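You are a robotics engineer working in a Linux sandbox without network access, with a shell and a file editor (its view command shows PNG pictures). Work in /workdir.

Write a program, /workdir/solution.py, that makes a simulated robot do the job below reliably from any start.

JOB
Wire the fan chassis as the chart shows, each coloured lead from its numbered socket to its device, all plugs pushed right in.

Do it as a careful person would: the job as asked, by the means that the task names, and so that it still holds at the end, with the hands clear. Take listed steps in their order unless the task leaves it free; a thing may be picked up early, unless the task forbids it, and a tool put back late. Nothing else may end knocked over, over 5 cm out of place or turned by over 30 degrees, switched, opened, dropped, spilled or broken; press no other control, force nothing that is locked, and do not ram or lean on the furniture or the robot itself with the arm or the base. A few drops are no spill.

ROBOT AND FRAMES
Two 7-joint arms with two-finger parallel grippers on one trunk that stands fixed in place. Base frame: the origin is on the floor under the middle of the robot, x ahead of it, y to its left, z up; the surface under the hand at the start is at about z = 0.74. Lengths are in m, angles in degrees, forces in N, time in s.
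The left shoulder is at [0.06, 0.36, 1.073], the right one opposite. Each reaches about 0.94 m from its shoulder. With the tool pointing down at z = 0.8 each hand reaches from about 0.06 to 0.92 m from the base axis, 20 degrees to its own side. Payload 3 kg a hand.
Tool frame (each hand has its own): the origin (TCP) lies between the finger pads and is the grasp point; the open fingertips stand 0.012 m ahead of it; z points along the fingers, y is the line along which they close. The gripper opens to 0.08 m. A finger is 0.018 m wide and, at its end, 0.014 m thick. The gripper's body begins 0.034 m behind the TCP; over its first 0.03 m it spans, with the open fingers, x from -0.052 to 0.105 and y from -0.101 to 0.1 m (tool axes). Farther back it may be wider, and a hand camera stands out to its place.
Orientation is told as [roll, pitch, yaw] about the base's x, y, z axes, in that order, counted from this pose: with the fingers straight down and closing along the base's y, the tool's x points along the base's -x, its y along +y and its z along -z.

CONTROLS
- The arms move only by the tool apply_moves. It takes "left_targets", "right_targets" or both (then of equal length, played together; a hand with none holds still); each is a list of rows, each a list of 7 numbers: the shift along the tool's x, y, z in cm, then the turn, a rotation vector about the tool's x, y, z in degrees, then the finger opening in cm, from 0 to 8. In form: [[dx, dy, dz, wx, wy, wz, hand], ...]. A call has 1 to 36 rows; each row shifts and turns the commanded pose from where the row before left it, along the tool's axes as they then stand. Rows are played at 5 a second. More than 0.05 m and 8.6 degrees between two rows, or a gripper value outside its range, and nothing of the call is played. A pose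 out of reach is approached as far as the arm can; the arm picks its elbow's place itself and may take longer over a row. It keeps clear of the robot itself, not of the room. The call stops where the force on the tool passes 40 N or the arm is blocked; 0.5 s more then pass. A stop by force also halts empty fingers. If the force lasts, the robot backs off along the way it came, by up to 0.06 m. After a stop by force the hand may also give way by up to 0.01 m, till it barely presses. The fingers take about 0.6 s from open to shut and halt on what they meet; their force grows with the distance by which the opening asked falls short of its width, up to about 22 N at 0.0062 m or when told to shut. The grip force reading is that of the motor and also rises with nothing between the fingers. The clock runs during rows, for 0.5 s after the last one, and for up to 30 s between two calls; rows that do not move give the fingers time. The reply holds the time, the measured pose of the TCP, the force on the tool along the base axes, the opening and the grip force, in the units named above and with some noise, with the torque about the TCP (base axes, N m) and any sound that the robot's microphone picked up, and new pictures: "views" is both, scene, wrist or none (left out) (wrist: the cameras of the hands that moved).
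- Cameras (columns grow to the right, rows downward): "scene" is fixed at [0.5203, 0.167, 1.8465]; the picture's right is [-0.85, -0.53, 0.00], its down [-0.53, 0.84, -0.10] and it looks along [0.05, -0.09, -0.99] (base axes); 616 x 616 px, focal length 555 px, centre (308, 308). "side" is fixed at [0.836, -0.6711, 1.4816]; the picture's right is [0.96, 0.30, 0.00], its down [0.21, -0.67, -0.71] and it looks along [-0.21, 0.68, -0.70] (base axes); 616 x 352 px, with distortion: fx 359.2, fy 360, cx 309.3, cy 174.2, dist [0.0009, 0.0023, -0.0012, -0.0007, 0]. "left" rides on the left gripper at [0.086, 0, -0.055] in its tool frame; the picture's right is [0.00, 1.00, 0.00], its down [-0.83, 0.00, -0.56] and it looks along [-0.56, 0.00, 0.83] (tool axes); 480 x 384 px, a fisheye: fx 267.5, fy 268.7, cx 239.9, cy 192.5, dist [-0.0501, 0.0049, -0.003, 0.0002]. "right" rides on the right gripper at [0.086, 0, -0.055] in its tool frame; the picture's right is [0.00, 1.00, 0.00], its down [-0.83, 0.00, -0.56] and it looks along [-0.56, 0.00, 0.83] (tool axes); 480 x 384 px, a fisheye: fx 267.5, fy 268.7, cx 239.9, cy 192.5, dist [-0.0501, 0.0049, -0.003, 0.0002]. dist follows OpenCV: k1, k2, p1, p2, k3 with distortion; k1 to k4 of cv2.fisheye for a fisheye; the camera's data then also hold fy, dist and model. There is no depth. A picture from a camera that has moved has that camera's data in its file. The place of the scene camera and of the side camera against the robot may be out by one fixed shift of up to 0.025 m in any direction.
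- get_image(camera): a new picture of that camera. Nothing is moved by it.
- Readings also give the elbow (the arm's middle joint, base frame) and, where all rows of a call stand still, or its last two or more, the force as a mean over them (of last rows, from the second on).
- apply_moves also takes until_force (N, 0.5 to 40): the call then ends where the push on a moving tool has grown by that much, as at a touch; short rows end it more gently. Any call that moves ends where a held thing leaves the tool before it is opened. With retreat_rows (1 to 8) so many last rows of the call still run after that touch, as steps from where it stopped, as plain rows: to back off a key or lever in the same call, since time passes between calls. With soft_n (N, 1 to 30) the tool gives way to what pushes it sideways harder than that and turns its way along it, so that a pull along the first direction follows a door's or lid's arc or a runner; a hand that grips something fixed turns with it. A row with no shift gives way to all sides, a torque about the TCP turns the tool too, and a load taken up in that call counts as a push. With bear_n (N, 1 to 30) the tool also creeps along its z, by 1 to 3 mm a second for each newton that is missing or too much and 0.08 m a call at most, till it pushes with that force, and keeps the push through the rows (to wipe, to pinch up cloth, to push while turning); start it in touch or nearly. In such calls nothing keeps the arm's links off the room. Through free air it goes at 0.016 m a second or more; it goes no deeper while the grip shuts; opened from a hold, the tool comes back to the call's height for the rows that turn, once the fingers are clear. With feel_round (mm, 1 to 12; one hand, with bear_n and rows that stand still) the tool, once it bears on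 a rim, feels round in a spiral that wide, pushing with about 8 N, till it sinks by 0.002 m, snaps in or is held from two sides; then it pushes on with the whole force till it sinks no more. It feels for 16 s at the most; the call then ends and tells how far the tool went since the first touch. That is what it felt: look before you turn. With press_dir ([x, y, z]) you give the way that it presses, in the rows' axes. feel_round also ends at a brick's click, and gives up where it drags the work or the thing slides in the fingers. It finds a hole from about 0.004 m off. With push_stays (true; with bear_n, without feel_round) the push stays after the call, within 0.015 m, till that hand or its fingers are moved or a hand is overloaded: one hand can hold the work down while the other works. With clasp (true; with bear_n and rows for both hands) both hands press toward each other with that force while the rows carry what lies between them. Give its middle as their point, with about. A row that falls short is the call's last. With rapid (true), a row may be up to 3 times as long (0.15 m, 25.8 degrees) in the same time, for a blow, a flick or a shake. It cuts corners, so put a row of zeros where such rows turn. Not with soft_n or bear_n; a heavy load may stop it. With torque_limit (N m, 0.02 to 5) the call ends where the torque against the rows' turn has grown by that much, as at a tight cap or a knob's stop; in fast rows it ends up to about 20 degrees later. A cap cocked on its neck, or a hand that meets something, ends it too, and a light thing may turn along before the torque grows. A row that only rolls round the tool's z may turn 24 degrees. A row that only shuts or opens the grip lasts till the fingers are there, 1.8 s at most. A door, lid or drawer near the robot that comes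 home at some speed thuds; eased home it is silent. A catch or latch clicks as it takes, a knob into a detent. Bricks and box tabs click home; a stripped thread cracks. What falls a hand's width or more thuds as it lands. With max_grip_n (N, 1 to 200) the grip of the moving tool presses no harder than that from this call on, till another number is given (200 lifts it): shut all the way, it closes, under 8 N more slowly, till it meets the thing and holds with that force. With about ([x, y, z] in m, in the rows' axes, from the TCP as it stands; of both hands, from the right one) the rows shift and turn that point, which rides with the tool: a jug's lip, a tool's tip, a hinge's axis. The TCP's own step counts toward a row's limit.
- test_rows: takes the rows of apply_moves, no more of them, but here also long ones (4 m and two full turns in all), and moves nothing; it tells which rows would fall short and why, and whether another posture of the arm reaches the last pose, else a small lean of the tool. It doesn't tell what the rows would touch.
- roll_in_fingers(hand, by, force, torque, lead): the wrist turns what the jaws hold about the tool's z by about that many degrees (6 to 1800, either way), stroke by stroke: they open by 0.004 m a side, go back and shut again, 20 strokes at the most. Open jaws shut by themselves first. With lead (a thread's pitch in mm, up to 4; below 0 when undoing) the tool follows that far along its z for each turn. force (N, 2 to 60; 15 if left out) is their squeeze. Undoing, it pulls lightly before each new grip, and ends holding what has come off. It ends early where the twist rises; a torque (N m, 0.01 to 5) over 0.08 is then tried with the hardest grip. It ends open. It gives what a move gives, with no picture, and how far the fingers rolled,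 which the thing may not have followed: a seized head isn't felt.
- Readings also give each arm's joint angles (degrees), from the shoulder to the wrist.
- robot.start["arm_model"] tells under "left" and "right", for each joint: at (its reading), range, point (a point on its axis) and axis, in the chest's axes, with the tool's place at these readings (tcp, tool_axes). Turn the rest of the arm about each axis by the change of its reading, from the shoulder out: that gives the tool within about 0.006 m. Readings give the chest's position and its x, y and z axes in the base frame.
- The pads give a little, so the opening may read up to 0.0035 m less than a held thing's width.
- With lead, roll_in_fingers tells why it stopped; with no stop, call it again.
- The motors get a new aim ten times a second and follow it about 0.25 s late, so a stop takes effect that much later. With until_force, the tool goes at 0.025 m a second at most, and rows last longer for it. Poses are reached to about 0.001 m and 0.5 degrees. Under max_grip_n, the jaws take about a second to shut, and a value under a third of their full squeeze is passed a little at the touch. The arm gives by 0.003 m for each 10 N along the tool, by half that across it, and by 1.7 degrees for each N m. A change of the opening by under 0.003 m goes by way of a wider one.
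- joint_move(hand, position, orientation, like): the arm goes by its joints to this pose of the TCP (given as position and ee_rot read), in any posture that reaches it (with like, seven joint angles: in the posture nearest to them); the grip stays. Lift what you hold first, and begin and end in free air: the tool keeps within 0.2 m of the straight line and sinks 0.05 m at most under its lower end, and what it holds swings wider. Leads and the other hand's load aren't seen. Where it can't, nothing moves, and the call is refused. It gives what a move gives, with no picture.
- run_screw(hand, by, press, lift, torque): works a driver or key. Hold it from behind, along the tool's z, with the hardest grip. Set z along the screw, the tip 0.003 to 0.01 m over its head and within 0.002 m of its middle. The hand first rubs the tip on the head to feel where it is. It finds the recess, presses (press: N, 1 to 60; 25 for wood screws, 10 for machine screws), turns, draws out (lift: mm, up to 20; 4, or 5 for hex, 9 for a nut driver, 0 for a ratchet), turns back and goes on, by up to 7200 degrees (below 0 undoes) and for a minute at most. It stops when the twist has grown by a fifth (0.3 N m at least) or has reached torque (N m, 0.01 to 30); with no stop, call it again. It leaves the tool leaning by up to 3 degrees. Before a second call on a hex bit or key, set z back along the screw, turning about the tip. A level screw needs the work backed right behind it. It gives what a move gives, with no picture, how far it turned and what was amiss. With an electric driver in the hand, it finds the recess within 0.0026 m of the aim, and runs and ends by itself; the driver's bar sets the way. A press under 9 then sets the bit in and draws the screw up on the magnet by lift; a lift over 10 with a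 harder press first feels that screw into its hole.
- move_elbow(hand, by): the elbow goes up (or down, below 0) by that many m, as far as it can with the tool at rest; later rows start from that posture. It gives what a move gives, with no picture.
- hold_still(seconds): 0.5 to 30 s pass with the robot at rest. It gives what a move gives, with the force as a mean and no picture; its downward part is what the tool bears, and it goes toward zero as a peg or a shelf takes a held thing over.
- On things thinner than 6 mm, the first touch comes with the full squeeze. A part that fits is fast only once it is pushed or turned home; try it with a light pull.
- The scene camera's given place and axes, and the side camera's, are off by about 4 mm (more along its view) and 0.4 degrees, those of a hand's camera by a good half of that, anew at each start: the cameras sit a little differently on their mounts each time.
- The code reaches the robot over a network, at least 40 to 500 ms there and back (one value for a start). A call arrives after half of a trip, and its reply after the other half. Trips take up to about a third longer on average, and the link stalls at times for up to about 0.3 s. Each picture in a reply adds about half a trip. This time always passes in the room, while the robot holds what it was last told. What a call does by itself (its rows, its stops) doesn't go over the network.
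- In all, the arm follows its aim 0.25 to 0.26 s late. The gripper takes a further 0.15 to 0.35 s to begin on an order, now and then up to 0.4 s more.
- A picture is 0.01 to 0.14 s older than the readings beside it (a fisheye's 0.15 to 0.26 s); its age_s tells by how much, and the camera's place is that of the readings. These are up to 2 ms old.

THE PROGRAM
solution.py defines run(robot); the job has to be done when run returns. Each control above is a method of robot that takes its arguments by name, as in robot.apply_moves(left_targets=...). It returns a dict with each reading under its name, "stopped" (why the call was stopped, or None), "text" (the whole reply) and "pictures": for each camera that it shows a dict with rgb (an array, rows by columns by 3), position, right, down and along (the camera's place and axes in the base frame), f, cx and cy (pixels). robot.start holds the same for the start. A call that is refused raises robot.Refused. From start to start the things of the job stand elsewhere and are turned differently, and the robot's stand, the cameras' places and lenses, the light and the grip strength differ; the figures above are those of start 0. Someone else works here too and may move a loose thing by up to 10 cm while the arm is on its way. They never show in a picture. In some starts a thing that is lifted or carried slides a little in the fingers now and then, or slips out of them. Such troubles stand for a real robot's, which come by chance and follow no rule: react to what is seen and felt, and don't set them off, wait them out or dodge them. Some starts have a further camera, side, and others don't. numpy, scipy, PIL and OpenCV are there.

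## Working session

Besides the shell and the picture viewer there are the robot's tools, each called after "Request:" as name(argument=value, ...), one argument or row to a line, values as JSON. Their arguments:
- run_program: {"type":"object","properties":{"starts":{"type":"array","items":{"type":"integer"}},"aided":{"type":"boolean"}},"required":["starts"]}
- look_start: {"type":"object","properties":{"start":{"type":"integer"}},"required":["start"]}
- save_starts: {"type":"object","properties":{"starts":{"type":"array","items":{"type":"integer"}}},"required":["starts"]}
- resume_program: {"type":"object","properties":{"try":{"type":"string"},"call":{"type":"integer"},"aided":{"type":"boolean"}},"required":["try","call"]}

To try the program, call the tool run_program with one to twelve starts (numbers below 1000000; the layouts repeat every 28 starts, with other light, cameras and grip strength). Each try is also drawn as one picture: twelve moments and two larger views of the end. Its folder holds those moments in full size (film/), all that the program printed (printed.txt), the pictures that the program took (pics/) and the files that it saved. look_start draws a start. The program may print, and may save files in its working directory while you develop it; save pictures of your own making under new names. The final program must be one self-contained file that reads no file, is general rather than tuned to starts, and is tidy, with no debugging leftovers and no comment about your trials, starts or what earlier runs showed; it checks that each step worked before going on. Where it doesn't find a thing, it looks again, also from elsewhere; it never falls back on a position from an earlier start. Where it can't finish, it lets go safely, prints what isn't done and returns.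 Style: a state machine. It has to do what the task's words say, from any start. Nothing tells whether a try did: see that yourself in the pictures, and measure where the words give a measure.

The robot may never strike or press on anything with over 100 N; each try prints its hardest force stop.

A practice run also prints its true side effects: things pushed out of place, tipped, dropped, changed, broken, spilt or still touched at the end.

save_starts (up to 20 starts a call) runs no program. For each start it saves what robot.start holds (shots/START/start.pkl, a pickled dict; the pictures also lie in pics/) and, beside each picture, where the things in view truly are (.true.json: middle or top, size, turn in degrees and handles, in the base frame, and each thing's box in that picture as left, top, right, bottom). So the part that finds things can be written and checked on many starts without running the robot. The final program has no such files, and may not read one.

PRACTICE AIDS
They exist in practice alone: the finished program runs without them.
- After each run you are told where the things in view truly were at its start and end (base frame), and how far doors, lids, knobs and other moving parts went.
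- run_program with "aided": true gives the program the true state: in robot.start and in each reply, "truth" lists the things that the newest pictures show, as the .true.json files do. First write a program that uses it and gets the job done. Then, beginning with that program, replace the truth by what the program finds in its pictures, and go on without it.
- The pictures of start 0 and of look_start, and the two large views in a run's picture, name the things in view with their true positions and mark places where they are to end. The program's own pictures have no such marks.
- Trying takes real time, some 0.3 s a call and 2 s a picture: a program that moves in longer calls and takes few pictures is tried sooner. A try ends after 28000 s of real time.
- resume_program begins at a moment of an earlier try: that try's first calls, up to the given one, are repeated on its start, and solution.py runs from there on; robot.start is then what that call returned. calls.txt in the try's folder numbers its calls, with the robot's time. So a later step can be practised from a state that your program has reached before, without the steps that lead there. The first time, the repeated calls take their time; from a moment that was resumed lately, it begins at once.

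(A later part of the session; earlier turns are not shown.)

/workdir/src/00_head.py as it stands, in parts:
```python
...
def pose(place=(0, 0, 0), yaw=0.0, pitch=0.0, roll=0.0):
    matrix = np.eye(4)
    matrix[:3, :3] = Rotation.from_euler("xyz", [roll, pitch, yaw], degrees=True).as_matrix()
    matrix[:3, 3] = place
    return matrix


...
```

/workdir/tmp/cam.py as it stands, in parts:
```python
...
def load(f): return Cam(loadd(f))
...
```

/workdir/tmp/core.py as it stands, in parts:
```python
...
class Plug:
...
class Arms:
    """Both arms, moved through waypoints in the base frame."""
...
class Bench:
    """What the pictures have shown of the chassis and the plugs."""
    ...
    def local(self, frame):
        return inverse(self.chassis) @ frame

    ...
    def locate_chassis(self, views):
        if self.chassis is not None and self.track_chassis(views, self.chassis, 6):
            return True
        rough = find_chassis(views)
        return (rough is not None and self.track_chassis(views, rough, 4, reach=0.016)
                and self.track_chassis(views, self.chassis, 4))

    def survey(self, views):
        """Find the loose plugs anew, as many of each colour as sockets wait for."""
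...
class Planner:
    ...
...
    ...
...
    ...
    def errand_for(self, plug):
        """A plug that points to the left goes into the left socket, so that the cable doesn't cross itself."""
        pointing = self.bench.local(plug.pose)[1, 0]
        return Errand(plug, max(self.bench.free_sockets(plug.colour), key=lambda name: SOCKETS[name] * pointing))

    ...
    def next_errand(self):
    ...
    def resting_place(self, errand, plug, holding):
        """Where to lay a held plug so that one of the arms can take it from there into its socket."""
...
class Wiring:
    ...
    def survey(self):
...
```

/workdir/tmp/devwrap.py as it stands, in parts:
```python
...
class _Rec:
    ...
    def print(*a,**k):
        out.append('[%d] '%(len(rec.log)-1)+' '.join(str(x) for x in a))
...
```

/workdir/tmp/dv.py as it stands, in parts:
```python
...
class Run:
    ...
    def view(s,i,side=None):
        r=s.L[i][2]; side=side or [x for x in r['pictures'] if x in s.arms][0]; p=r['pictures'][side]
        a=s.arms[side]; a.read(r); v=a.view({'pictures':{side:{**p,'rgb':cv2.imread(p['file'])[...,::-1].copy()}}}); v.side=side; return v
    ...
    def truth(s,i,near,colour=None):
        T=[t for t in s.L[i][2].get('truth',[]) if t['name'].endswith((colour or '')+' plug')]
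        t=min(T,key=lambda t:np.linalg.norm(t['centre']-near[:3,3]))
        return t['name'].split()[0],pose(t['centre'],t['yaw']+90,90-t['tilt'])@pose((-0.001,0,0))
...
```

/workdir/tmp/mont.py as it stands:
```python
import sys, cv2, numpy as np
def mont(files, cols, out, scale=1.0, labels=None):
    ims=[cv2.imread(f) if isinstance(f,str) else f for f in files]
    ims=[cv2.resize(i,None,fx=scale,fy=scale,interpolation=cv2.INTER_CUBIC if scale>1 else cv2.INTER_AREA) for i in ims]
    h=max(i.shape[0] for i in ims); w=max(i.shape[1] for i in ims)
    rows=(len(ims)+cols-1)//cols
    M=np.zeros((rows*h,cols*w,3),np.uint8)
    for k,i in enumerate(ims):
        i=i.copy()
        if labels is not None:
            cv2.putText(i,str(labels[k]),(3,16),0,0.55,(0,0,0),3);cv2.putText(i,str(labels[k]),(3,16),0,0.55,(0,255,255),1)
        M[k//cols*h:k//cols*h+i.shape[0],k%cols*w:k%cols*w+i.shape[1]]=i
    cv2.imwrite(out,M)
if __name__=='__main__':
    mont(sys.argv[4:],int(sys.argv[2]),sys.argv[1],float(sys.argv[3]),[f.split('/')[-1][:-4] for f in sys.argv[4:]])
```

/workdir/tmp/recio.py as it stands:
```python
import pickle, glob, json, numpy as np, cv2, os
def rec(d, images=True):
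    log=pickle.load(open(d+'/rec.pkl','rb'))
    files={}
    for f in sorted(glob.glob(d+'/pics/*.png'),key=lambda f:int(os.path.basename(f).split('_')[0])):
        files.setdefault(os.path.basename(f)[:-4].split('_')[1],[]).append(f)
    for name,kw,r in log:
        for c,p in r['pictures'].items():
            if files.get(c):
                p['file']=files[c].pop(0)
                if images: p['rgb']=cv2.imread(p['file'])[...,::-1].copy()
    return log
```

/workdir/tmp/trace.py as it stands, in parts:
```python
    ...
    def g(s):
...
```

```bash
        tool = pose((-self.back, 0, 0), self.skew, 0, self.roll) @ tool_pose((0, 0, 0), 0, -self.pitch)
        height = 0 if self.roll else CABLE_THICKNESS - 0.00005 * self.pitch if self.high else 0.001
        return with_tips_at(PLUG_BODY[0, 2] + height, tool @ pose((0, 0, -FINGER_TIP)), self.opening)

    @cached_property
    def holding(self):
        """The tool in the plug's frame, once the plug has settled between the fingers."""
        return replace(self, roll=0, skew=180 * round(self.skew / 180), high=self.high or self.roll != 0).on_plug


GRASPS = sorted((grasp for grasp in itertools.starmap(Grasp, itertools.product(
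    (0, 6, 14, 22, 28), (0, -8, 8, -12, 12, -15, 15), (0, -15, 15, -30, 30, 180, 155, 205),
    (0.002, 0.006), (0.0045, 0.0025), (False, True))) if not (grasp.roll and grasp.high)),
    key=lambda grasp: grasp.cost)
PLAIN_GRASPS = [Grasp(pitch) for pitch in (6, 14, 22, 28)]


@dataclass
class Errand:
    """A plug, the socket it belongs in, and how it is to be taken or raked into the open."""
    plug: Plug
    socket: str
    cost: float = np.inf
    arm: Arm = None
    tool: np.ndarray = None
    grasp: Grasp = None
    stroke: np.ndarray = None

    @property
    def partner(self):
        return next(name for name in CHART[self.plug.colour] if name != self.socket)

    @property
    def side(self):
        """1 for the left one of the lead's two sockets, -1 for the right one."""
        return 1 if SOCKETS[self.socket] > SOCKETS[self.partner] else -1

    @property
    def other_colours(self):
        return [colour for colour in CHART if colour != self.plug.colour]


class Planner:
    def __init__(self, bench, arms):
        self.bench, self.arms = bench, arms
        self.tried = []
        self.failed_pushes = Counter()

    def swing(self, errand, plug):
        """By how much a plug is turned from its socket, counted the way that leaves no loop in the cable."""
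        return wrap(heading(self.bench.local(plug)), 120 * errand.side)

    def turns_freely(self, errand, arm, plug, goal, holding):
        """Whether the wrist can take a held plug to a goal the way round that its cable needs."""
        wrist = arm.coordinates(goal @ holding)[3] - arm.coordinates(plug @ holding)[3]
        return abs(wrist - self.swing(errand, goal) + self.swing(errand, plug)) < 90

    def can_insert(self, errand, arm, plug, holding, spare=0.0):
        """Whether an arm that holds the plug this way can bring it from where it is right into its socket."""
        seated, before = (self.bench.in_socket(errand.socket, out) for out in (0, STAND_OFF))
        return (holding[0, 0] < 0 and arm.reaches(seated @ holding, spare) and arm.reaches(before @ holding)
                and self.turns_freely(errand, arm, plug, seated, holding)
                and self.bench.clearance(seated @ holding, 0.020, errand.plug) > spare / 4)

    def insertion_cost(self, errand, arm, plug, holding):
        """An arm near its full stretch can't make up for a plug that pivots in the fingers."""
        if not self.can_insert(errand, arm, plug, holding, 0.006):
            return 3.0
        stretch, _ = arm.posture(self.bench.in_socket(errand.socket) @ holding)
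        return 2 * ramp(stretch, 0.675, 0.705) + 1.5 * self.failed_pushes[errand.socket, arm]

    def tried_before(self, errand):
        """Earlier errands after which this plug still lay in the same place."""
        return [old for old in self.tried
                if old.plug.colour == errand.plug.colour and apart(old.plug.pose, errand.plug.pose) < 0.015]

    def with_grasp(self, errand, arms):
        """The errand with its cheapest arm and grasp; its cost is infinite if there is none."""
        bench, plug, best = self.bench, level(errand.plug.pose), Errand(errand.plug, errand.socket)
        failed = [old.grasp for old in self.tried_before(errand) if old.grasp]
        buried = 6 * bench.clutter(transform(plug, ON_BODY), errand.other_colours)
        for grasp in GRASPS:
            cost = buried + grasp.cost + sum(1 + (grasp.skew == old.skew) + (grasp.back == old.back) for old in failed)
            tool = plug @ grasp.on_plug
            if cost >= best.cost or bench.clearance(tool, grasp.opening, errand.plug) < MARGIN:
                continue
            cost += (3 if grasp.high else 8) * bench.clutter_under(tool, grasp.opening, errand.other_colours)
            for arm in arms:
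                if cost < best.cost and arm.reaches(tool, 0.003):
                    total = cost + self.insertion_cost(errand, arm, tool @ inverse(grasp.holding), grasp.holding)
                    total += 0.3 * ramp(arm.posture(tool)[0], 0.45, 0.7)
                    if total < best.cost:
                        best = Errand(errand.plug, errand.socket, total, arm, tool, grasp)
        return best

    def with_stroke(self, errand):
        """The errand with the cheapest stroke of the shut fingers that rakes its plug into the open."""
        bench, plug, best = self.bench, level(errand.plug.pose), Errand(errand.plug, errand.socket)
        failed = [old.tool for old in self.tried_before(errand) if not old.grasp]
        for back, side, skew, length in grid((0.012, 0.03, 0.05, 0.07), (-1, 1), (0, -25, 25), (0.04, 0.06, 0.08)):
            gap = 0.021 + FINGER_THICKNESS * abs(np.tan(np.radians(skew)))
            tips = plug @ pose((-back, side * gap, 0), 90 * side + skew)
            tool = with_tips_at(BENCH_Z + 0.001, tips @ tool_pose((0, 0, 0), 0, -20) @ pose((0, 0, -FINGER_TIP)), 0)
            stroke = -length * tips[:3, 0]
            goal = pose(stroke * (1 - 0.005 / length)) @ plug
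            if bench.clearance(tool, 0) < MARGIN or bench.clearance(pose(stroke) @ tool, 0, errand.plug) < 0:
                continue
            cost = (3.5 + 15 * back + 0.01 * abs(skew) + sum(1 + 2 * (apart(old, tool) < 0.012) for old in failed)
                    + 20 * abs(bench.local(goal)[0, 3] + LANE) + 50 * bench.overhang(goal)
                    + 6 * bench.clutter_under(tool, 0, CHART)
                    + 3 * bench.clutter(transform(goal, AROUND_PLUG), errand.other_colours))
            for arm in self.arms.both:
                total = cost + 0.3 * ramp(arm.posture(tool)[0], 0.45, 0.7)
                if total < best.cost and arm.reaches(tool, 0.003) and arm.reaches(pose(stroke) @ tool):
                    best = Errand(errand.plug, errand.socket, total, arm, tool, stroke=stroke)
        return best

    def errand_for(self, plug):
        """A plug that points to the left goes into the left socket, so that the cable doesn't cross itself."""
        pointing = self.bench.local(plug.pose)[1, 0]
        return Errand(plug, max(self.bench.free_sockets(plug.colour), key=lambda name: SOCKETS[name] * pointing))

    def drawbacks(self, errand):
        """Leads are best finished once begun, pulled rather than pushed, and not laid over loose plugs."""
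        if errand.partner in self.bench.inserted:
            return -4.0
        backward = errand.side * (self.bench.local(errand.plug.pose)[1, 3] - SOCKETS[errand.socket])
        low, high = sorted(SOCKETS[name] for name in CHART[errand.plug.colour])
        places = [self.bench.local(plug.pose)[:2, 3] for plug in self.bench.loose
                  if plug.colour != errand.plug.colour]
        covered = sum(1.5 * ramp(-x, 0.17, 0.09) + 4 * ramp(-x, 0.085, 0.06)
                      for x, y in places if low - 0.03 < y < high + 0.03)
        return 25 * max(backward - 0.05, 0) + covered

    def next_errand(self):
        best, best_cost = None, np.inf
        for errand in sorted(map(self.errand_for, self.bench.loose), key=self.drawbacks):
            drawbacks = self.drawbacks(errand) + 5 * ramp(errand.plug.score, 1.4, 0.4)
            if drawbacks < best_cost:
                errand = min(self.with_grasp(errand, self.arms.both), self.with_stroke(errand), key=lambda e: e.cost)
                if drawbacks + errand.cost < best_cost:
                    best, best_cost = errand, drawbacks + errand.cost
        return best

    def reseating(self, socket, out):
        """The errand that takes hold of a plug which stands out of its socket."""
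        plug = self.bench.inserted[socket]
        plug.pose = self.bench.in_socket(socket, out)
        errands = [Errand(plug, socket, grasp.cost, arm, plug.pose @ grasp.on_plug, grasp)
                   for arm in self.arms.both for grasp in PLAIN_GRASPS]
        return min(errands, key=lambda e: e.cost + self.insertion_cost(e, e.arm, plug.pose, e.grasp.holding))

    def resting_place(self, errand, plug, holding):
        """Where to lay a held plug so that one of the arms can take it from there into its socket."""
        arm, bench, best, best_cost = errand.arm, self.bench, errand.tool @ inverse(holding), np.inf
        tethered = errand.partner in bench.inserted
        for swing, distance, y in grid((85, 55, 115), (0.12, 0.135, 0.15, 0.165), np.arange(-0.45, 0.46, 0.025)):
            spot = bench.lying(distance, y, swing * errand.side)
            short_of_socket = errand.side * (SOCKETS[errand.socket] - y)
            cost = apart(spot, plug) + 2 * abs(short_of_socket - 0.08) + 0.02 * abs(swing - 85) + 30 * bench.overhang(spot)
            if (cost >= best_cost or tethered and apart(spot, bench.in_socket(errand.partner)) > CABLE_LENGTH
                    or not arm.reaches(spot @ holding, 0.005)
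                    or not self.turns_freely(errand, arm, plug, spot, holding)
                    or bench.clearance(spot @ holding, 0.026, errand.plug) < 0.006):
                continue
            cost += 6 * bench.clutter(transform(spot, AROUND_PLUG), errand.other_colours)
            if cost < best_cost:
                cost += 0.7 * sum(self.onward_cost(errand, spot @ pose(yaw=spring)) for spring in (-15, 15))
            if cost < best_cost:
                best, best_cost = spot, cost
        return best

    def onward_cost(self, errand, plug):
        return min((self.insertion_cost(errand, arm, plug, grasp.holding) for arm in self.arms.both
                    for grasp in PLAIN_GRASPS if arm.reaches(plug @ grasp.on_plug, 0.02)), default=4.0)

    def route(self, errand, plug, goal):
        """Poses of a carried plug, from above where it is to above the goal."""
        bench, route = self.bench, [plug]
        (x, y), goal_y = bench.local(plug)[:2, 3], bench.local(goal)[1, 3]
        swing = self.swing(errand, plug)
        if -x < 0.06:
            route.append(bench.lying(0.09, y, swing))
        if errand.partner in bench.inserted:
            if abs(swing) > 165:
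                route.append(bench.lying(0.2, SOCKETS[errand.partner] + 0.12 * errand.side, 125 * errand.side))
        elif errand.side * (goal_y - y) > 0.09 and bench.local(goal)[0, 3] > -0.1:
            route.append(bench.lying(LANE, goal_y - 0.06 * errand.side, 80 * errand.side))
        return [raised(frame, BENCH_Z + PLUG_BODY[1, 2] + HOVER - frame[2, 3]) for frame in (*route, goal)]


E
sed -i 's/^from dataclasses import dataclass, field/from dataclasses import dataclass, field, replace/' src/00_head.py
python3 - <<'E'
f='/workdir/src/30_plugs.py'; s=open(f).read()
s=s.replace('''                         grid((0.027, 0.032), [0], [0.002])])
''','''                         grid((0.027, 0.032), [0], [0.002])])
AROUND_PLUG = grid(np.linspace(-0.03, 0.03, 13), np.linspace(-0.024, 0.024, 13), [-0.003])
''')
open(f,'w').write(s)
E
cat > src/70_machine.py <<'E'
# ---------------------------------------------------------------- the state machine

SHUT, EMPTY_BELOW, RELEASE_OPENING = 0.0, 0.009, 0.023
SQUARE_WIDTH = (0.0128, 0.0156)   # the opening's reading with a plug flat between the pads
ON_RIM = 0.0065                   # a plug that stops farther out than this hasn't entered its socket
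TOUCH_FORCE, TEST_PULL, PUSH_FORCES = 4, 4, (13, 18)
POKES = ((0, 0), (0, 0.0016), (0, -0.0016), (0.0016, 0), (-0.0016, 0))   # sideways and upward
MAX_ROUNDS, MAX_SETBACKS = 45, 30
# Where the hands go to survey the bench: distance from the chassis's front, to the side, height.
VIEWPOINTS = ((0.21, 0.22, 0.25), (0.24, 0.38, 0.26), (0.16, 0.15, 0.20), (0.30, 0.24, 0.28))
# Where they go, in the base frame, to look for the chassis.
SEARCH_PLACES = ((0.52, 0.22, 1.02), (0.42, 0.16, 1.05), (0.60, 0.30, 1.02), (0.50, 0.40, 1.08))


class State(Enum):
    SEARCH = auto()
    SURVEY = auto()
    CHOOSE = auto()
    RAKE = auto()
    APPROACH = auto()
    TAKE = auto()
    CARRY = auto()
    AIM = auto()
    ENTER = auto()
    PUSH_HOME = auto()
    LAY_DOWN = auto()
    LET_GO = auto()
    INSPECT = auto()
    REGRIP = auto()
    FINISH = auto()
    DONE = auto()


class Wiring:
    """Each state is the method of its name, which returns the next state."""

    def __init__(self, robot):
        self.robot = robot
        self.arms = Arms(robot)
        self.bench = Bench()
        self.planner = Planner(self.bench, self.arms)
        self.errand = self.holding = None
        self.standing_out = {}
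        self.rounds = self.setbacks = self.fruitless_looks = self.aims = 0

    def run(self):
        found = self.bench.locate_chassis([arm.view(self.robot.start) for arm in self.arms.both])
        state = State.SURVEY if found else State.SEARCH
        while state is not State.DONE:
            try:
                state = getattr(self, state.name.lower())()
            except (Setback, self.robot.Refused) as trouble:
                print(f"Setback in {state.name}: {trouble}")
                state = self.after_setback(state)

    def after_setback(self, state):
        self.setbacks += 1
        if state is State.FINISH:
            return State.DONE
        if self.setbacks > MAX_SETBACKS:
            return State.FINISH
        if state in (State.TAKE, State.CARRY, State.AIM) and self.arm.opening == SHUT and self.arm.width > EMPTY_BELOW:
            return State.LAY_DOWN
        return State.LET_GO if self.errand else State.SEARCH

    @property
    def arm(self):
        return self.errand.arm

    @property
    def held(self):
        """The pose of the plug in the fingers."""
        return self.arm.tool @ inverse(self.holding)

    def move_plug(self, *frames, **options):
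        reply = self.arms.move({self.arm: [frame @ self.holding for frame in frames]}, **options)
        if self.arm.width < EMPTY_BELOW:
            raise Setback("the plug slipped out of the fingers")
        return reply

    def go_over_errand(self, opening):
        idle = self.arms.other(self.arm)
        self.arm.opening = opening
        self.arms.move({self.arm: [raised(self.errand.tool, BENCH_Z + 0.125 - self.errand.tool[2, 3])],
                        idle: [tool_pose((0.45, 0.55 * idle.sign, 1.0))]})

    def viewpoints(self, index):
        distance, aside, height = VIEWPOINTS[index % len(VIEWPOINTS)]
        for arm in self.arms.both:
            arm.opening = WIDE_OPEN
        return {arm: [self.bench.chassis @ tool_pose((-distance, arm.sign * aside, height - SOCKET_HEIGHT), 0, -8)]
                for arm in self.arms.both}

    def holds_well(self, view, pitch_doubt):
        """Measure how the plug sits in the fingers; tell whether it can be pushed home like that."""
        if self.holding[0, 0] > 0 or not SQUARE_WIDTH[0] < self.arm.width < SQUARE_WIDTH[1]:
            return False
        frame, share = fit_held_plug(view, self.errand.plug.colour, self.held, pitch_doubt)
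        self.share = share
        if share < 0.5:
            return False
        self.holding = inverse(frame) @ self.arm.tool
        x, _, z = transform(self.holding, (0, 0, FINGER_TIP))
        return x > -0.011 and z < 0.002 and self.planner.can_insert(self.errand, self.arm, self.held, self.holding)

    def search(self):
        """Look for the chassis from several places."""
        for x, y, z in SEARCH_PLACES:
            for arm in self.arms.both:
                arm.opening = WIDE_OPEN
            if self.bench.locate_chassis(self.arms.look(
                    {arm: [tool_pose((x, arm.sign * y, z), 0, -8)] for arm in self.arms.both})):
                return State.SURVEY
        print("The chassis wasn't found.")
        return State.FINISH

    def survey(self):
        """Find the chassis and the loose plugs with both hand cameras."""
        self.rounds += 1
        if self.rounds > MAX_ROUNDS:
            return State.FINISH
        views = self.arms.look(self.viewpoints(0))
        if not self.bench.locate_chassis(views):
            return State.SEARCH
        if self.fruitless_looks:
            views += self.arms.look(self.viewpoints(self.fruitless_looks))
        self.bench.survey(views)
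        return State.CHOOSE

    def choose(self):
        """Settle which plug is next, and how it is to be taken."""
        self.errand, self.aims = self.planner.next_errand(), 0
        if self.errand is None:
            self.fruitless_looks += 1
            return State.SURVEY if self.fruitless_looks < len(VIEWPOINTS) else State.FINISH
        self.fruitless_looks = 0
        return State.APPROACH if self.errand.grasp else State.RAKE

    def rake(self):
        """Draw a plug that can't be taken as it lies into the open, with the fingers shut."""
        arm, tool = self.arm, self.errand.tool
        self.planner.tried.append(self.errand)
        self.go_over_errand(SHUT)
        self.arms.move({arm: [raised(tool, 0.045)]}, step=0.02)
        self.arms.move({arm: [tool]}, step=0.004, until_force=TOUCH_FORCE)
        if apart(arm.tool, tool) > 0.006:
            raise Setback("the fingers came down on something")
        self.arms.move({arm: [pose(self.errand.stroke) @ arm.tool]}, step=0.005, until_force=6)
        self.arms.move({arm: [pose(-0.004 * unit(self.errand.stroke)) @ arm.tool]})
        return State.LET_GO

    def approach(self):
        """Look at the plug from close above, where it may have been moved meanwhile."""
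        plug = self.errand.plug
        self.go_over_errand(0.05)
        view, = self.arms.look({self.arm: [raised(self.errand.tool, HOVER)]})
        near = [found for found in find_plugs(view, plug.colour, view.clear_of_hand)
                if apart(found.pose, plug.pose) < 0.025]
        if not near:
            self.bench.misses.append(plug.pose)
            self.planner.tried.append(self.errand)
            raise Setback(f"the {plug.colour} plug isn't where it was seen")
        plug.pose, _ = fit_plug([view], plug.colour, near[0].pose, (0.003, 0.003, 0.0001, 8, 4, 4))
        self.bench.views.append(view)
        errand = self.planner.with_grasp(self.errand, [self.arm])
        self.planner.tried.append(errand if errand.grasp else self.errand)
        if not errand.grasp:
            raise Setback(f"the {plug.colour} plug can't be taken as it lies")
        self.errand = errand
        return State.TAKE

    def take(self):
        """Close the fingers on the plug, lift it and look how it is held."""
        arm, grasp, tool = self.arm, self.errand.grasp, self.errand.tool
        arm.opening = grasp.opening
        self.arms.move({arm: [raised(tool, HOVER), raised(tool, 0.016)]}, step=0.02, rest=1)
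        self.arms.move({arm: [raised(tool, -0.003 if grasp.roll else 0)]}, step=0.003, until_force=TOUCH_FORCE)
        if transform(arm.tool, finger_points(grasp.opening))[:, 2].min() > BENCH_Z + 0.009:
            raise Setback("the fingers came down on something")
        arm.opening, self.holding = SHUT, raised(grasp.holding, max(arm.tool[2, 3] - tool[2, 3], 0))
        self.arms.move({arm: [raised(arm.tool, -0.0015 if grasp.roll else 0)]}, rest=4)
        if arm.width < EMPTY_BELOW:
            raise Setback("the fingers closed on nothing")
        view = arm.view(self.move_plug(raised(self.held, HOVER), step=0.02, look=True))
        return State.CARRY if self.holds_well(view, 2) else State.LAY_DOWN

    def carry(self):
        """Bring the plug in front of its socket, the cable trailing behind."""
        before = self.bench.in_socket(self.errand.socket, STAND_OFF)
        self.move_plug(*self.planner.route(self.errand, self.held, before), step=0.025)
        return State.AIM

    def aim(self):
        """Measure the socket and the held plug in one picture."""
        socket, self.aims = self.errand.socket, self.aims + 1
        lean = np.degrees(np.arcsin(self.holding[0, 2]))
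        before = raised(self.bench.in_socket(socket, STAND_OFF), 0.0005 * max(14 - lean, 0))
        view = self.arm.view(self.move_plug(before, step=0.015, look=True))
        hole = socket_mark(socket, (0.0072, 0.0052))
        seen = self.bench.track_chassis([view], self.bench.chassis, 1, 0.005, [hole])
        self.seen = seen
        if self.holds_well(view, 5) and self.aims <= 2:
            return State.ENTER
        self.planner.failed_pushes[socket, self.arm] += 1
        return State.LAY_DOWN

    def enter(self):
        """Feel the plug's nose into the socket with little force."""
        socket = self.errand.socket
        for poke in POKES:
            clear, inside = (self.bench.in_socket(socket, out) @ pose((0, *poke)) for out in (0.014, 0.004))
            self.move_plug(clear, step=0.008, rest=1)
            self.move_plug(inside, step=0.0015, until_force=TOUCH_FORCE + 1)
            if SEATED - self.bench.local(self.held)[0, 3] < ON_RIM:
                return State.PUSH_HOME
        self.move_plug(self.bench.in_socket(socket, 0.02), step=0.008)
        return State.AIM

    def push_home(self):
        """Push till the plug snaps in; if nothing is heard, try it with a light pull."""
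        socket, heard = self.errand.socket, self.arms.heard
        heard["snap"] = 0
        for force in PUSH_FORCES:
            if not heard["snap"]:
                self.move_plug(self.held @ pose((0.012, 0, 0)), step=0.0012, until_force=force)
        if not heard["snap"]:
            pops = heard["pop"]
            if not self.move_plug(self.held @ pose((-0.004, 0, 0)), step=0.0004, until_force=TEST_PULL)["stopped"]:
                self.move_plug(self.held @ pose((-0.016, 0, 0)), step=0.004)
                heard["pop"] = pops
                self.bench.inserted.pop(socket, None)
                return State.AIM
            self.move_plug(self.held @ pose((0.008, 0, 0)), step=0.0012, until_force=PUSH_FORCES[0])
        self.bench.inserted[socket] = Plug(self.errand.plug.colour, self.bench.in_socket(socket), 1.0)
        self.standing_out.pop(socket, None)
        return State.LET_GO

    def lay_down(self):
        """Lay the plug where it can be taken better, or by the other hand."""
        spot = self.planner.resting_place(self.errand, self.held, self.holding)
        self.move_plug(*self.planner.route(self.errand, self.held, spot), raised(spot, 0.014), step=0.025)
        self.move_plug(spot, step=0.003, until_force=TOUCH_FORCE)
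        return State.LET_GO

    def let_go(self):
        """Open the fingers and lift the hand clear."""
        arm = self.arm
        if self.errand.grasp and arm.opening < RELEASE_OPENING:
            self.arms.grip(arm, max(RELEASE_OPENING, arm.width + 0.006))
        self.arms.move({arm: [raised(arm.tool, max(BENCH_Z + 0.12 - arm.tool[2, 3], 0.01))]}, step=0.025)
        all_in = len(self.bench.inserted) == len(SOCKETS)
        return State.INSPECT if all_in or self.arms.heard.pop("pop", 0) else State.SURVEY

    def inspect(self):
        """Look straight down on the chassis's front: each plug has to be there, and right in."""
        self.rounds += 1
        self.arms.move(self.viewpoints(0))
        ways = {}
        for arm in self.arms.both:
            over = self.bench.chassis @ tool_pose((SEATED, 0.135 * arm.sign, 0.19), 180, 25) @ pose(-arm.mount[:3, 3])
            ways[arm] = [pose(arm.tool[:3, 3] - over[:3, 3]) @ over, over]
        views = self.arms.look(ways)
        self.arms.move({arm: [way[0], *self.viewpoints(0)[arm]] for arm, way in ways.items()})
        outs = {socket: self.bench.stands_out(socket, views) for socket in self.bench.inserted}
        self.outs = outs
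        for socket in [socket for socket, out in outs.items() if out is None]:
            del self.bench.inserted[socket], outs[socket]
        self.standing_out = {socket: out for socket, out in outs.items() if out > 0.003}
        if self.standing_out and self.rounds <= MAX_ROUNDS:
            return State.REGRIP
        return State.SURVEY if len(self.bench.inserted) < len(SOCKETS) else State.FINISH

    def regrip(self):
        """Take hold of a plug that stands out of its socket."""
        self.errand, self.aims = self.planner.reseating(*max(self.standing_out.items(), key=lambda item: item[1])), 0
        arm, tool, self.holding = self.arm, self.errand.tool, self.errand.grasp.holding
        self.go_over_errand(self.errand.grasp.opening)
        self.arms.move({arm: [raised(tool, 0.016)]}, step=0.02)
        if self.arms.move({arm: [tool]}, step=0.003, until_force=TOUCH_FORCE)["stopped"]:
            raise Setback("the fingers came down on something")
        self.arms.grip(arm, SHUT)
        return State.PUSH_HOME

    def finish(self):
        """Say what isn't done, and leave the hands open and clear."""
        for colour, sockets in CHART.items():
            for socket in sockets:
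                if socket not in self.bench.inserted or socket in self.standing_out:
                    print(f"Not done: the {colour} lead isn't right in socket {socket}.")
        for arm in self.arms.both:
            if arm.tool[2, 3] < BENCH_Z + 0.15:
                self.arms.grip(arm, max(arm.opening, RELEASE_OPENING))
                self.arms.move({arm: [raised(arm.tool, 0.15)]}, step=0.025)
        return State.DONE


def run(robot):
    Wiring(robot).run()
E
cat > tmp/trace.py <<'E'

# ---- development trace ----
import time as _time
MAX_ROUNDS=24
def _truth():
    for n,k,r in reversed(_REC.log):
        if r.get('pictures'): return r.get('truth') or []
    return []
def _vs_truth(colour,frame):
    T=[t for t in _truth() if t['name']==colour+' plug']
    if not T: return ''
    t=min(T,key=lambda t:np.linalg.norm(t['centre']-frame[:3,3]))
    e=inverse(pose(t['centre'],t.get('yaw',0)+90)@pose((-0.001,0,0)))@frame
    return 'err %s %.0f t%s'%(_v(1000*e[:3,3]),heading(e),t.get('tilt'))
def _v(a,n=1): return ','.join(('%.'+str(n)+'f')%x for x in a)
def _eul(f): return Rotation.from_matrix(f[:3,:3]).as_euler('xyz',degrees=True)
def _loc(s,f):
    l=s.bench.local(f); return '%.0f,%.0f,%.0f'%(-100*l[0,3],100*l[1,3],heading(l))
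def _wrapstate(name):
    f=getattr(Wiring,name)
    def g(s):
        t=_time.process_time(); n0=len(_REC.log); c0=s.bench.chassis; s.share=-1; nxt=None
        try:
            nxt=f(s); return nxt
        finally:
            e=s.errand; m=''
            try:
                if name=='survey':
                    m='%s %.2f '%(_v(1000*s.bench.chassis[:2,3]),heading(s.bench.chassis))+' '.join('%s:%s(%.1f)'%(p.colour[:3],_loc(s,p.pose),p.score) for p in s.bench.loose)+' in %d'%len(s.bench.inserted)
                elif name in('choose','approach') and e: m='%s %s->%s %s %s cost %.1f %s'%(e.plug.colour,_loc(s,e.plug.pose),e.socket,e.arm.side,'p%d r%d s%d b%.0f y%.1f h%d'%(e.grasp.pitch,e.grasp.roll,e.grasp.skew,1000*e.grasp.back,1000*e.grasp.play,e.grasp.high) if e.grasp else 'RAKE '+_loc(s,e.tool@FINGERS_DOWN)+' '+_v(100*e.stroke[:2]),e.cost,_vs_truth(e.plug.colour,e.plug.pose))
                elif name=='inspect': m=' '.join('%s:%s'%(k,'None' if v is None else '%.1f'%(1000*v)) for k,v in s.outs.items())
                elif name in('enter','push_home'):
                    a=s.arm.side
                    for n,k,r in _REC.log[n0:]:
                        if 'until_force' in k: m+=_v(1000*(inverse(s.bench.in_socket(e.socket))@tool_pose(r[a+'_position'],*r[a+'_ee_rot'][::-1])@inverse(s.holding))[:3,3])+('! ' if r['stopped'] else ' ')
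                elif name in('take','aim'):
                    m='w %.1f tip %s p %.0f sh %.2f F %s '%(1000*s.arm.width,_v(1000*transform(s.holding,(0,0,FINGER_TIP))),-_eul(s.holding@FINGERS_DOWN)[1],s.share,_v(s.arm.force@s.bench.chassis[:3,:3],0))
                    if name=='aim': m+=('dc %s '%_v(1000*(transform(inverse(c0),s.bench.in_socket(e.socket)[:3,3])-(SEATED,SOCKETS[e.socket],0))[:2]) if s.seen else 'UNSEEN ')
                    m+=_vs_truth(e.plug.colour,s.held)
                elif name=='lay_down': m=_loc(s,s.held)
                elif name in('search','rake','regrip','finish'): m='.'
            except Exception as x: m+=' ?'+repr(x)
            snd=[l[7:] for n,k,r in _REC.log[n0:] for l in r.get('text','').split('\n') if l.startswith('heard')]+['REACH' for n,k,r in _REC.log[n0:] if 'out of reach' in r.get('text','')]
            clock=[r['clock'] for n,k,r in _REC.log if 'clock' in r][-1]
            _REC.log[-1][2].setdefault('states',[]).append(dict(name=name,chassis=s.bench.chassis,inserted={k:p.colour for k,p in s.bench.inserted.items()},holding=s.holding,errand=e and (e.plug.colour,e.plug.pose,e.socket,e.arm.side,e.tool),loose=[(p.colour,p.pose,p.score) for p in s.bench.loose]))
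            if m or snd: print('%.0fs(%.0f)'%(clock,_time.process_time()-t),name,m,*snd)
    setattr(Wiring,name,g)
for _s in State:
    if _s.name!='DONE': _wrapstate(_s.name.lower())
E
tmp/build.sh tmp/trace.py && cat > tmp/t20.py <<'E'
from dv import *
import pickle,time
CH=pickle.load(open('tmp/ch.pkl','rb'))
for i in range(28):
    st=pickle.load(open(f'shots/{i}/start.pkl','rb'))
    arms=[Arm(s,st) for s in('left','right')]; b=Bench(); t=time.time()
    ok=b.locate_chassis([a.view(st) for a in arms])
    print(i,ok,ok and ((inverse(CH[i])@b.chassis)[:2,3]*1000,round(heading(inverse(CH[i])@b.chassis),1)),round(time.time()-t,1),end=' | ')
E
python3 tmp/t20.py
```

```text
0 True (array([-0.1, -0.2]), 0.1) 0.6 | 1 True (array([-0.6, -0. ]), -0.1) 0.6 | 2 True (array([0.1, 0.2]), 0.1) 0.6 | 3 True (array([ 0.1, -0.4]), -0.2) 0.6 | 4 True (array([ 0.8, -0.5]), -0.0) 0.5 | 5 True (array([-0.8,  0.2]), 0.1) 0.6 | 6 True (array([0.1, 0.1]), 0.1) 0.7 | 7 True (array([-0.,  0.]), -0.0) 0.6 | 8 True (array([-0.4, -0. ]), -0.1) 0.6 | 9 True (array([0.7, 0. ]), -0.1) 0.4 | 10 True (array([-0.6, -0.1]), 0.1) 0.6 | 11 True (array([2.6, 0.4]), 0.1) 0.6 | 12 True (array([ 0.5, -0.1]), -0.0) 0.6 | 13 True (array([-0.6, -0.1]), 0.0) 0.6 | 14 True (array([-0.8, -0.1]), -0.0) 0.6 | 15 True (array([ 0.5, -0.1]), 0.0) 0.6 | 16 True (array([ 0.1, -0. ]), 0.0) 0.6 | 17 True (array([ 0.2, -0. ]), -0.2) 0.8 | 18 True (array([-0.2, -0. ]), -0.0) 0.6 | 19 True (array([0.5, 0.1]), -0.0) 0.6 | 20 True (array([-1.3, -0.5]), 0.1) 0.6 | 21 True (array([ 0.9, -0. ]), 0.1) 0.5 | 22 True (array([ 0.1, -0. ]), 0.1) 0.4 | 23 True (array([1.3, 0.2]), -0.4) 0.4 | 24 True (array([-0. ,  0.2]), -0.3) 0.4 | 25 True (array([ 1.1, -0. ]), 0.0) 0.5 | 26 True (array([ 0.4, -0.1]), -0.0) 0.4 | 27 True (array([-1.4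, -0. ]), -0.1) 0.4 | 
```

```bash
cd /workdir && cat > tmp/t21.py <<'E'
from dv import *
import pickle,time,types
TR=pickle.load(open('tmp/truth.pkl','rb')); CH=pickle.load(open('tmp/ch.pkl','rb'))
for i in map(int,sys.argv[1:]):
    st=pickle.load(open(f'shots/{i}/start.pkl','rb'))
    arms=Arms(types.SimpleNamespace(start=st)); b=Bench(); vs=[a.view(st) for a in arms.both]; b.locate_chassis(vs); b.survey(vs)
    b.loose=[Plug(t['name'].split()[0],pose(t['centre'],t['yaw']+90),2) for t in TR[i] if t['name'].endswith('plug')]
    P=Planner(b,arms); t=time.time(); e=P.next_errand(); t1=time.time()-t
    s=f'{i} {t1:.1f}s next {e.plug.colour}>{e.socket}: '
    for p in b.loose:
        e0=P.errand_for(p); g=P.with_grasp(e0,arms.both); r=P.with_stroke(e0); l=b.local(p.pose)
        if g.cost>2: s+='%s(%.0f,%.0f)>%s g%.1f r%.1f; '%(p.colour[:3],-100*l[0,3],100*l[1,3],e0.socket,g.cost,r.cost)
    if e.grasp:
        t=time.time(); sp=P.resting_place(e,e.plug.pose,e.grasp.holding); s+=' rest %.1fs'%(time.time()-t)
    print(s)
E
python3 tmp/t21.py 0 3 4 7 9 10 12 17 19 20 22 25 26
```

```text
0 1.0s next red>1:  rest 0.1s
3 0.1s next white>3: blu(4,-20)>FAN A g3.0 r4.2; blu(7,-52)>2 g2.7 r5.2; bla(7,22)>5 g2.5 r4.0;  rest 0.1s
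4 0.9s next red>1: blu(6,-14)>FAN A g2.6 r4.3; yel(4,12)>LAMP g2.2 r4.9;  rest 0.2s
7 1.0s next white>3: blu(8,-5)>FAN A g2.1 r4.3; yel(1,40)>4 g3.4 r5.7; yel(6,8)>LAMP g5.8 r4.5; bla(8,39)>5 g3.1 r4.8; bla(9,7)>FAN B g2.9 r4.6;  rest 0.1s
9 1.9s next white>3: blu(9,-22)>FAN A g2.1 r4.2; blu(10,-55)>2 g3.3 r4.6; yel(7,5)>LAMP g3.0 r4.8; bla(22,6)>FAN B g3.0 r4.3;  rest 0.2s
10 1.4s next white>3: yel(10,-3)>LAMP g2.3 r4.5;  rest 0.1s
12 1.1s next white>3: blu(13,-39)>2 g3.7 r4.4; yel(10,5)>LAMP g3.1 r4.0; bla(5,11)>FAN B g4.9 rinf;  rest 0.2s
17 0.1s next black>FAN B: blu(-1,-39)>2 g2.4 r7.4; yel(5,8)>LAMP g2.0 r4.2;  rest 0.1s
19 0.8s next red>24 V: red(6,-5)>1 g2.1 r4.6;  rest 0.1s
20 0.7s next white>3: blu(8,-14)>FAN A g4.8 r3.9; yel(5,11)>LAMP g2.7 r3.9;  rest 0.2s
22 0.1s next red>1: red(11,42)>24 V g2.4 r5.9; blu(4,-39)>2 g3.5 r6.3; whi(7,-14)>3 g3.2 r4.7; yel(5,1)>LAMP g2.3 r4.1; bla(13,6)>FAN B g2.3 r4.5;  rest 0.2s
25 0.7s next black>FAN B:  rest 0.1s
26 0.2s next red>1: blu(7,-24)>FAN A g4.2 r4.4;  rest 0.3s
```

Request:
run_program(
  starts=[0,16],
  aided=true,
)

```text
start 0: the program ran to its end; ended at 1254 s after 539 calls; force stops 0; side effects: none; picture: runs/013_start0/film.png
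truly, at the start (base frame, m): red lead middle [0.56, 0.247, 0.743]; red plug middle [0.577, 0.404, 0.746], turned 2.0 degrees; red plug middle [0.534, 0.089, 0.746], turned 175.0 degrees; blue lead middle [0.592, -0.08, 0.743]; blue plug middle [0.597, 0.08, 0.746], turned -2.0 degrees; blue plug middle [0.586, -0.241, 0.746], turned 178.0 degrees; white lead middle [0.623, -0.228, 0.743]; white plug middle [0.664, -0.072, 0.746], turned -14.0 degrees; white plug middle [0.583, -0.384, 0.746], turned 165.0 degrees; yellow lead middle [0.672, 0.276, 0.743]; yellow plug middle [0.675, 0.437, 0.746], turned -1.0 degrees; yellow plug middle [0.67, 0.115, 0.746], turned 179.0 degrees; black lead middle [0.557, 0.328, 0.744]; black plug middle [0.535, 0.487, 0.746], turned 0.0 degrees; black plug middle [0.586, 0.169, 0.746], turned -175.0 degrees; fan chassis middle [0.811, 0.137, 0.787], turned -80.0 degrees
truly, at the end (base frame, m): red lead middle [0.539, 0.084, 0.743]; red plug middle [0.603, 0.219, 0.746], turned -31.0 degrees; red plug middle [0.585, -0.027, 0.746], turned -122.0 degrees; blue lead middle [0.652, 0.265, 0.766]; blue plug middle [0.703, 0.371, 0.779], turned -77.0 degrees; blue plug middle [0.738, 0.171, 0.78], turned -82.0 degrees; white lead middle [0.678, 0.045, 0.764]; white plug middle [0.743, 0.135, 0.78], turned -81.0 degrees; white plug middle [0.767, -0.001, 0.78], turned -80.0 degrees; yellow lead middle [0.684, 0.014, 0.771]; yellow plug middle [0.75, 0.099, 0.78], turned -80.0 degrees; yellow plug middle [0.776, -0.055, 0.78], turned -81.0 degrees; black lead middle [0.702, -0.046, 0.772]; black plug middle [0.756, 0.064, 0.78], turned -79.0 degrees; black plug middle [0.789, -0.127, 0.78], turned -81.0 degrees; fan chassis middle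 [0.811, 0.137, 0.787], turned -80.0 degrees
[537] Not done: the red lead isn't right in socket 24 V.
[539] 1254s(0) finish .

start 16: the program ran to its end; ended at 906 s after 439 calls; force stops 0; side effects: none; picture: runs/013_start16/film.png
truly, at the start (base frame, m): red lead middle [0.622, 0.323, 0.743]; red plug middle [0.601, 0.482, 0.746], turned 8.0 degrees; red plug middle [0.644, 0.163, 0.746], turned -172.0 degrees; blue lead middle [0.564, -0.098, 0.743]; blue plug middle [0.543, 0.056, 0.746], turned -4.0 degrees; blue plug middle [0.612, -0.25, 0.746], turned -165.0 degrees; white lead middle [0.576, -0.163, 0.744]; white plug middle [0.596, -0.005, 0.746], turned -4.0 degrees; white plug middle [0.564, -0.322, 0.746], turned -178.0 degrees; yellow lead middle [0.65, 0.264, 0.743]; yellow plug middle [0.645, 0.425, 0.746], turned 2.0 degrees; yellow plug middle [0.655, 0.103, 0.746], turned -178.0 degrees; black lead middle [0.586, 0.262, 0.743]; black plug middle [0.582, 0.423, 0.746], turned 2.0 degrees; black plug middle [0.591, 0.101, 0.746], turned -179.0 degrees; fan chassis middle [0.786, 0.049, 0.787], turned -84.0 degrees
truly, at the end (base frame, m): red lead middle [0.623, 0.142, 0.763]; red plug middle [0.702, 0.199, 0.779], turned -84.0 degrees; red plug middle [0.711, 0.123, 0.78], turned -84.0 degrees; blue lead middle [0.583, 0.112, 0.754]; blue plug middle [0.576, 0.218, 0.746], turned -38.0 degrees; blue plug middle [0.715, 0.087, 0.78], turned -83.0 degrees; white lead middle [0.657, -0.012, 0.762]; white plug middle [0.668, 0.079, 0.754], turned 135.0 degrees; white plug middle [0.734, -0.085, 0.78], turned -84.0 degrees; yellow lead middle [0.658, -0.055, 0.769]; yellow plug middle [0.723, 0.016, 0.78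], turned -84.0 degrees; yellow plug middle [0.74, -0.14, 0.78], turned -84.0 degrees; black lead middle [0.667, -0.128, 0.771]; black plug middle [0.727, -0.02, 0.78], turned -83.0 degrees; black plug middle [0.748, -0.213, 0.78], turned -84.0 degrees; fan chassis middle [0.786, 0.049, 0.787], turned -84.0 degrees
[437] Not done: the white lead isn't right in socket 3.
[439] 906s(0) finish .
```

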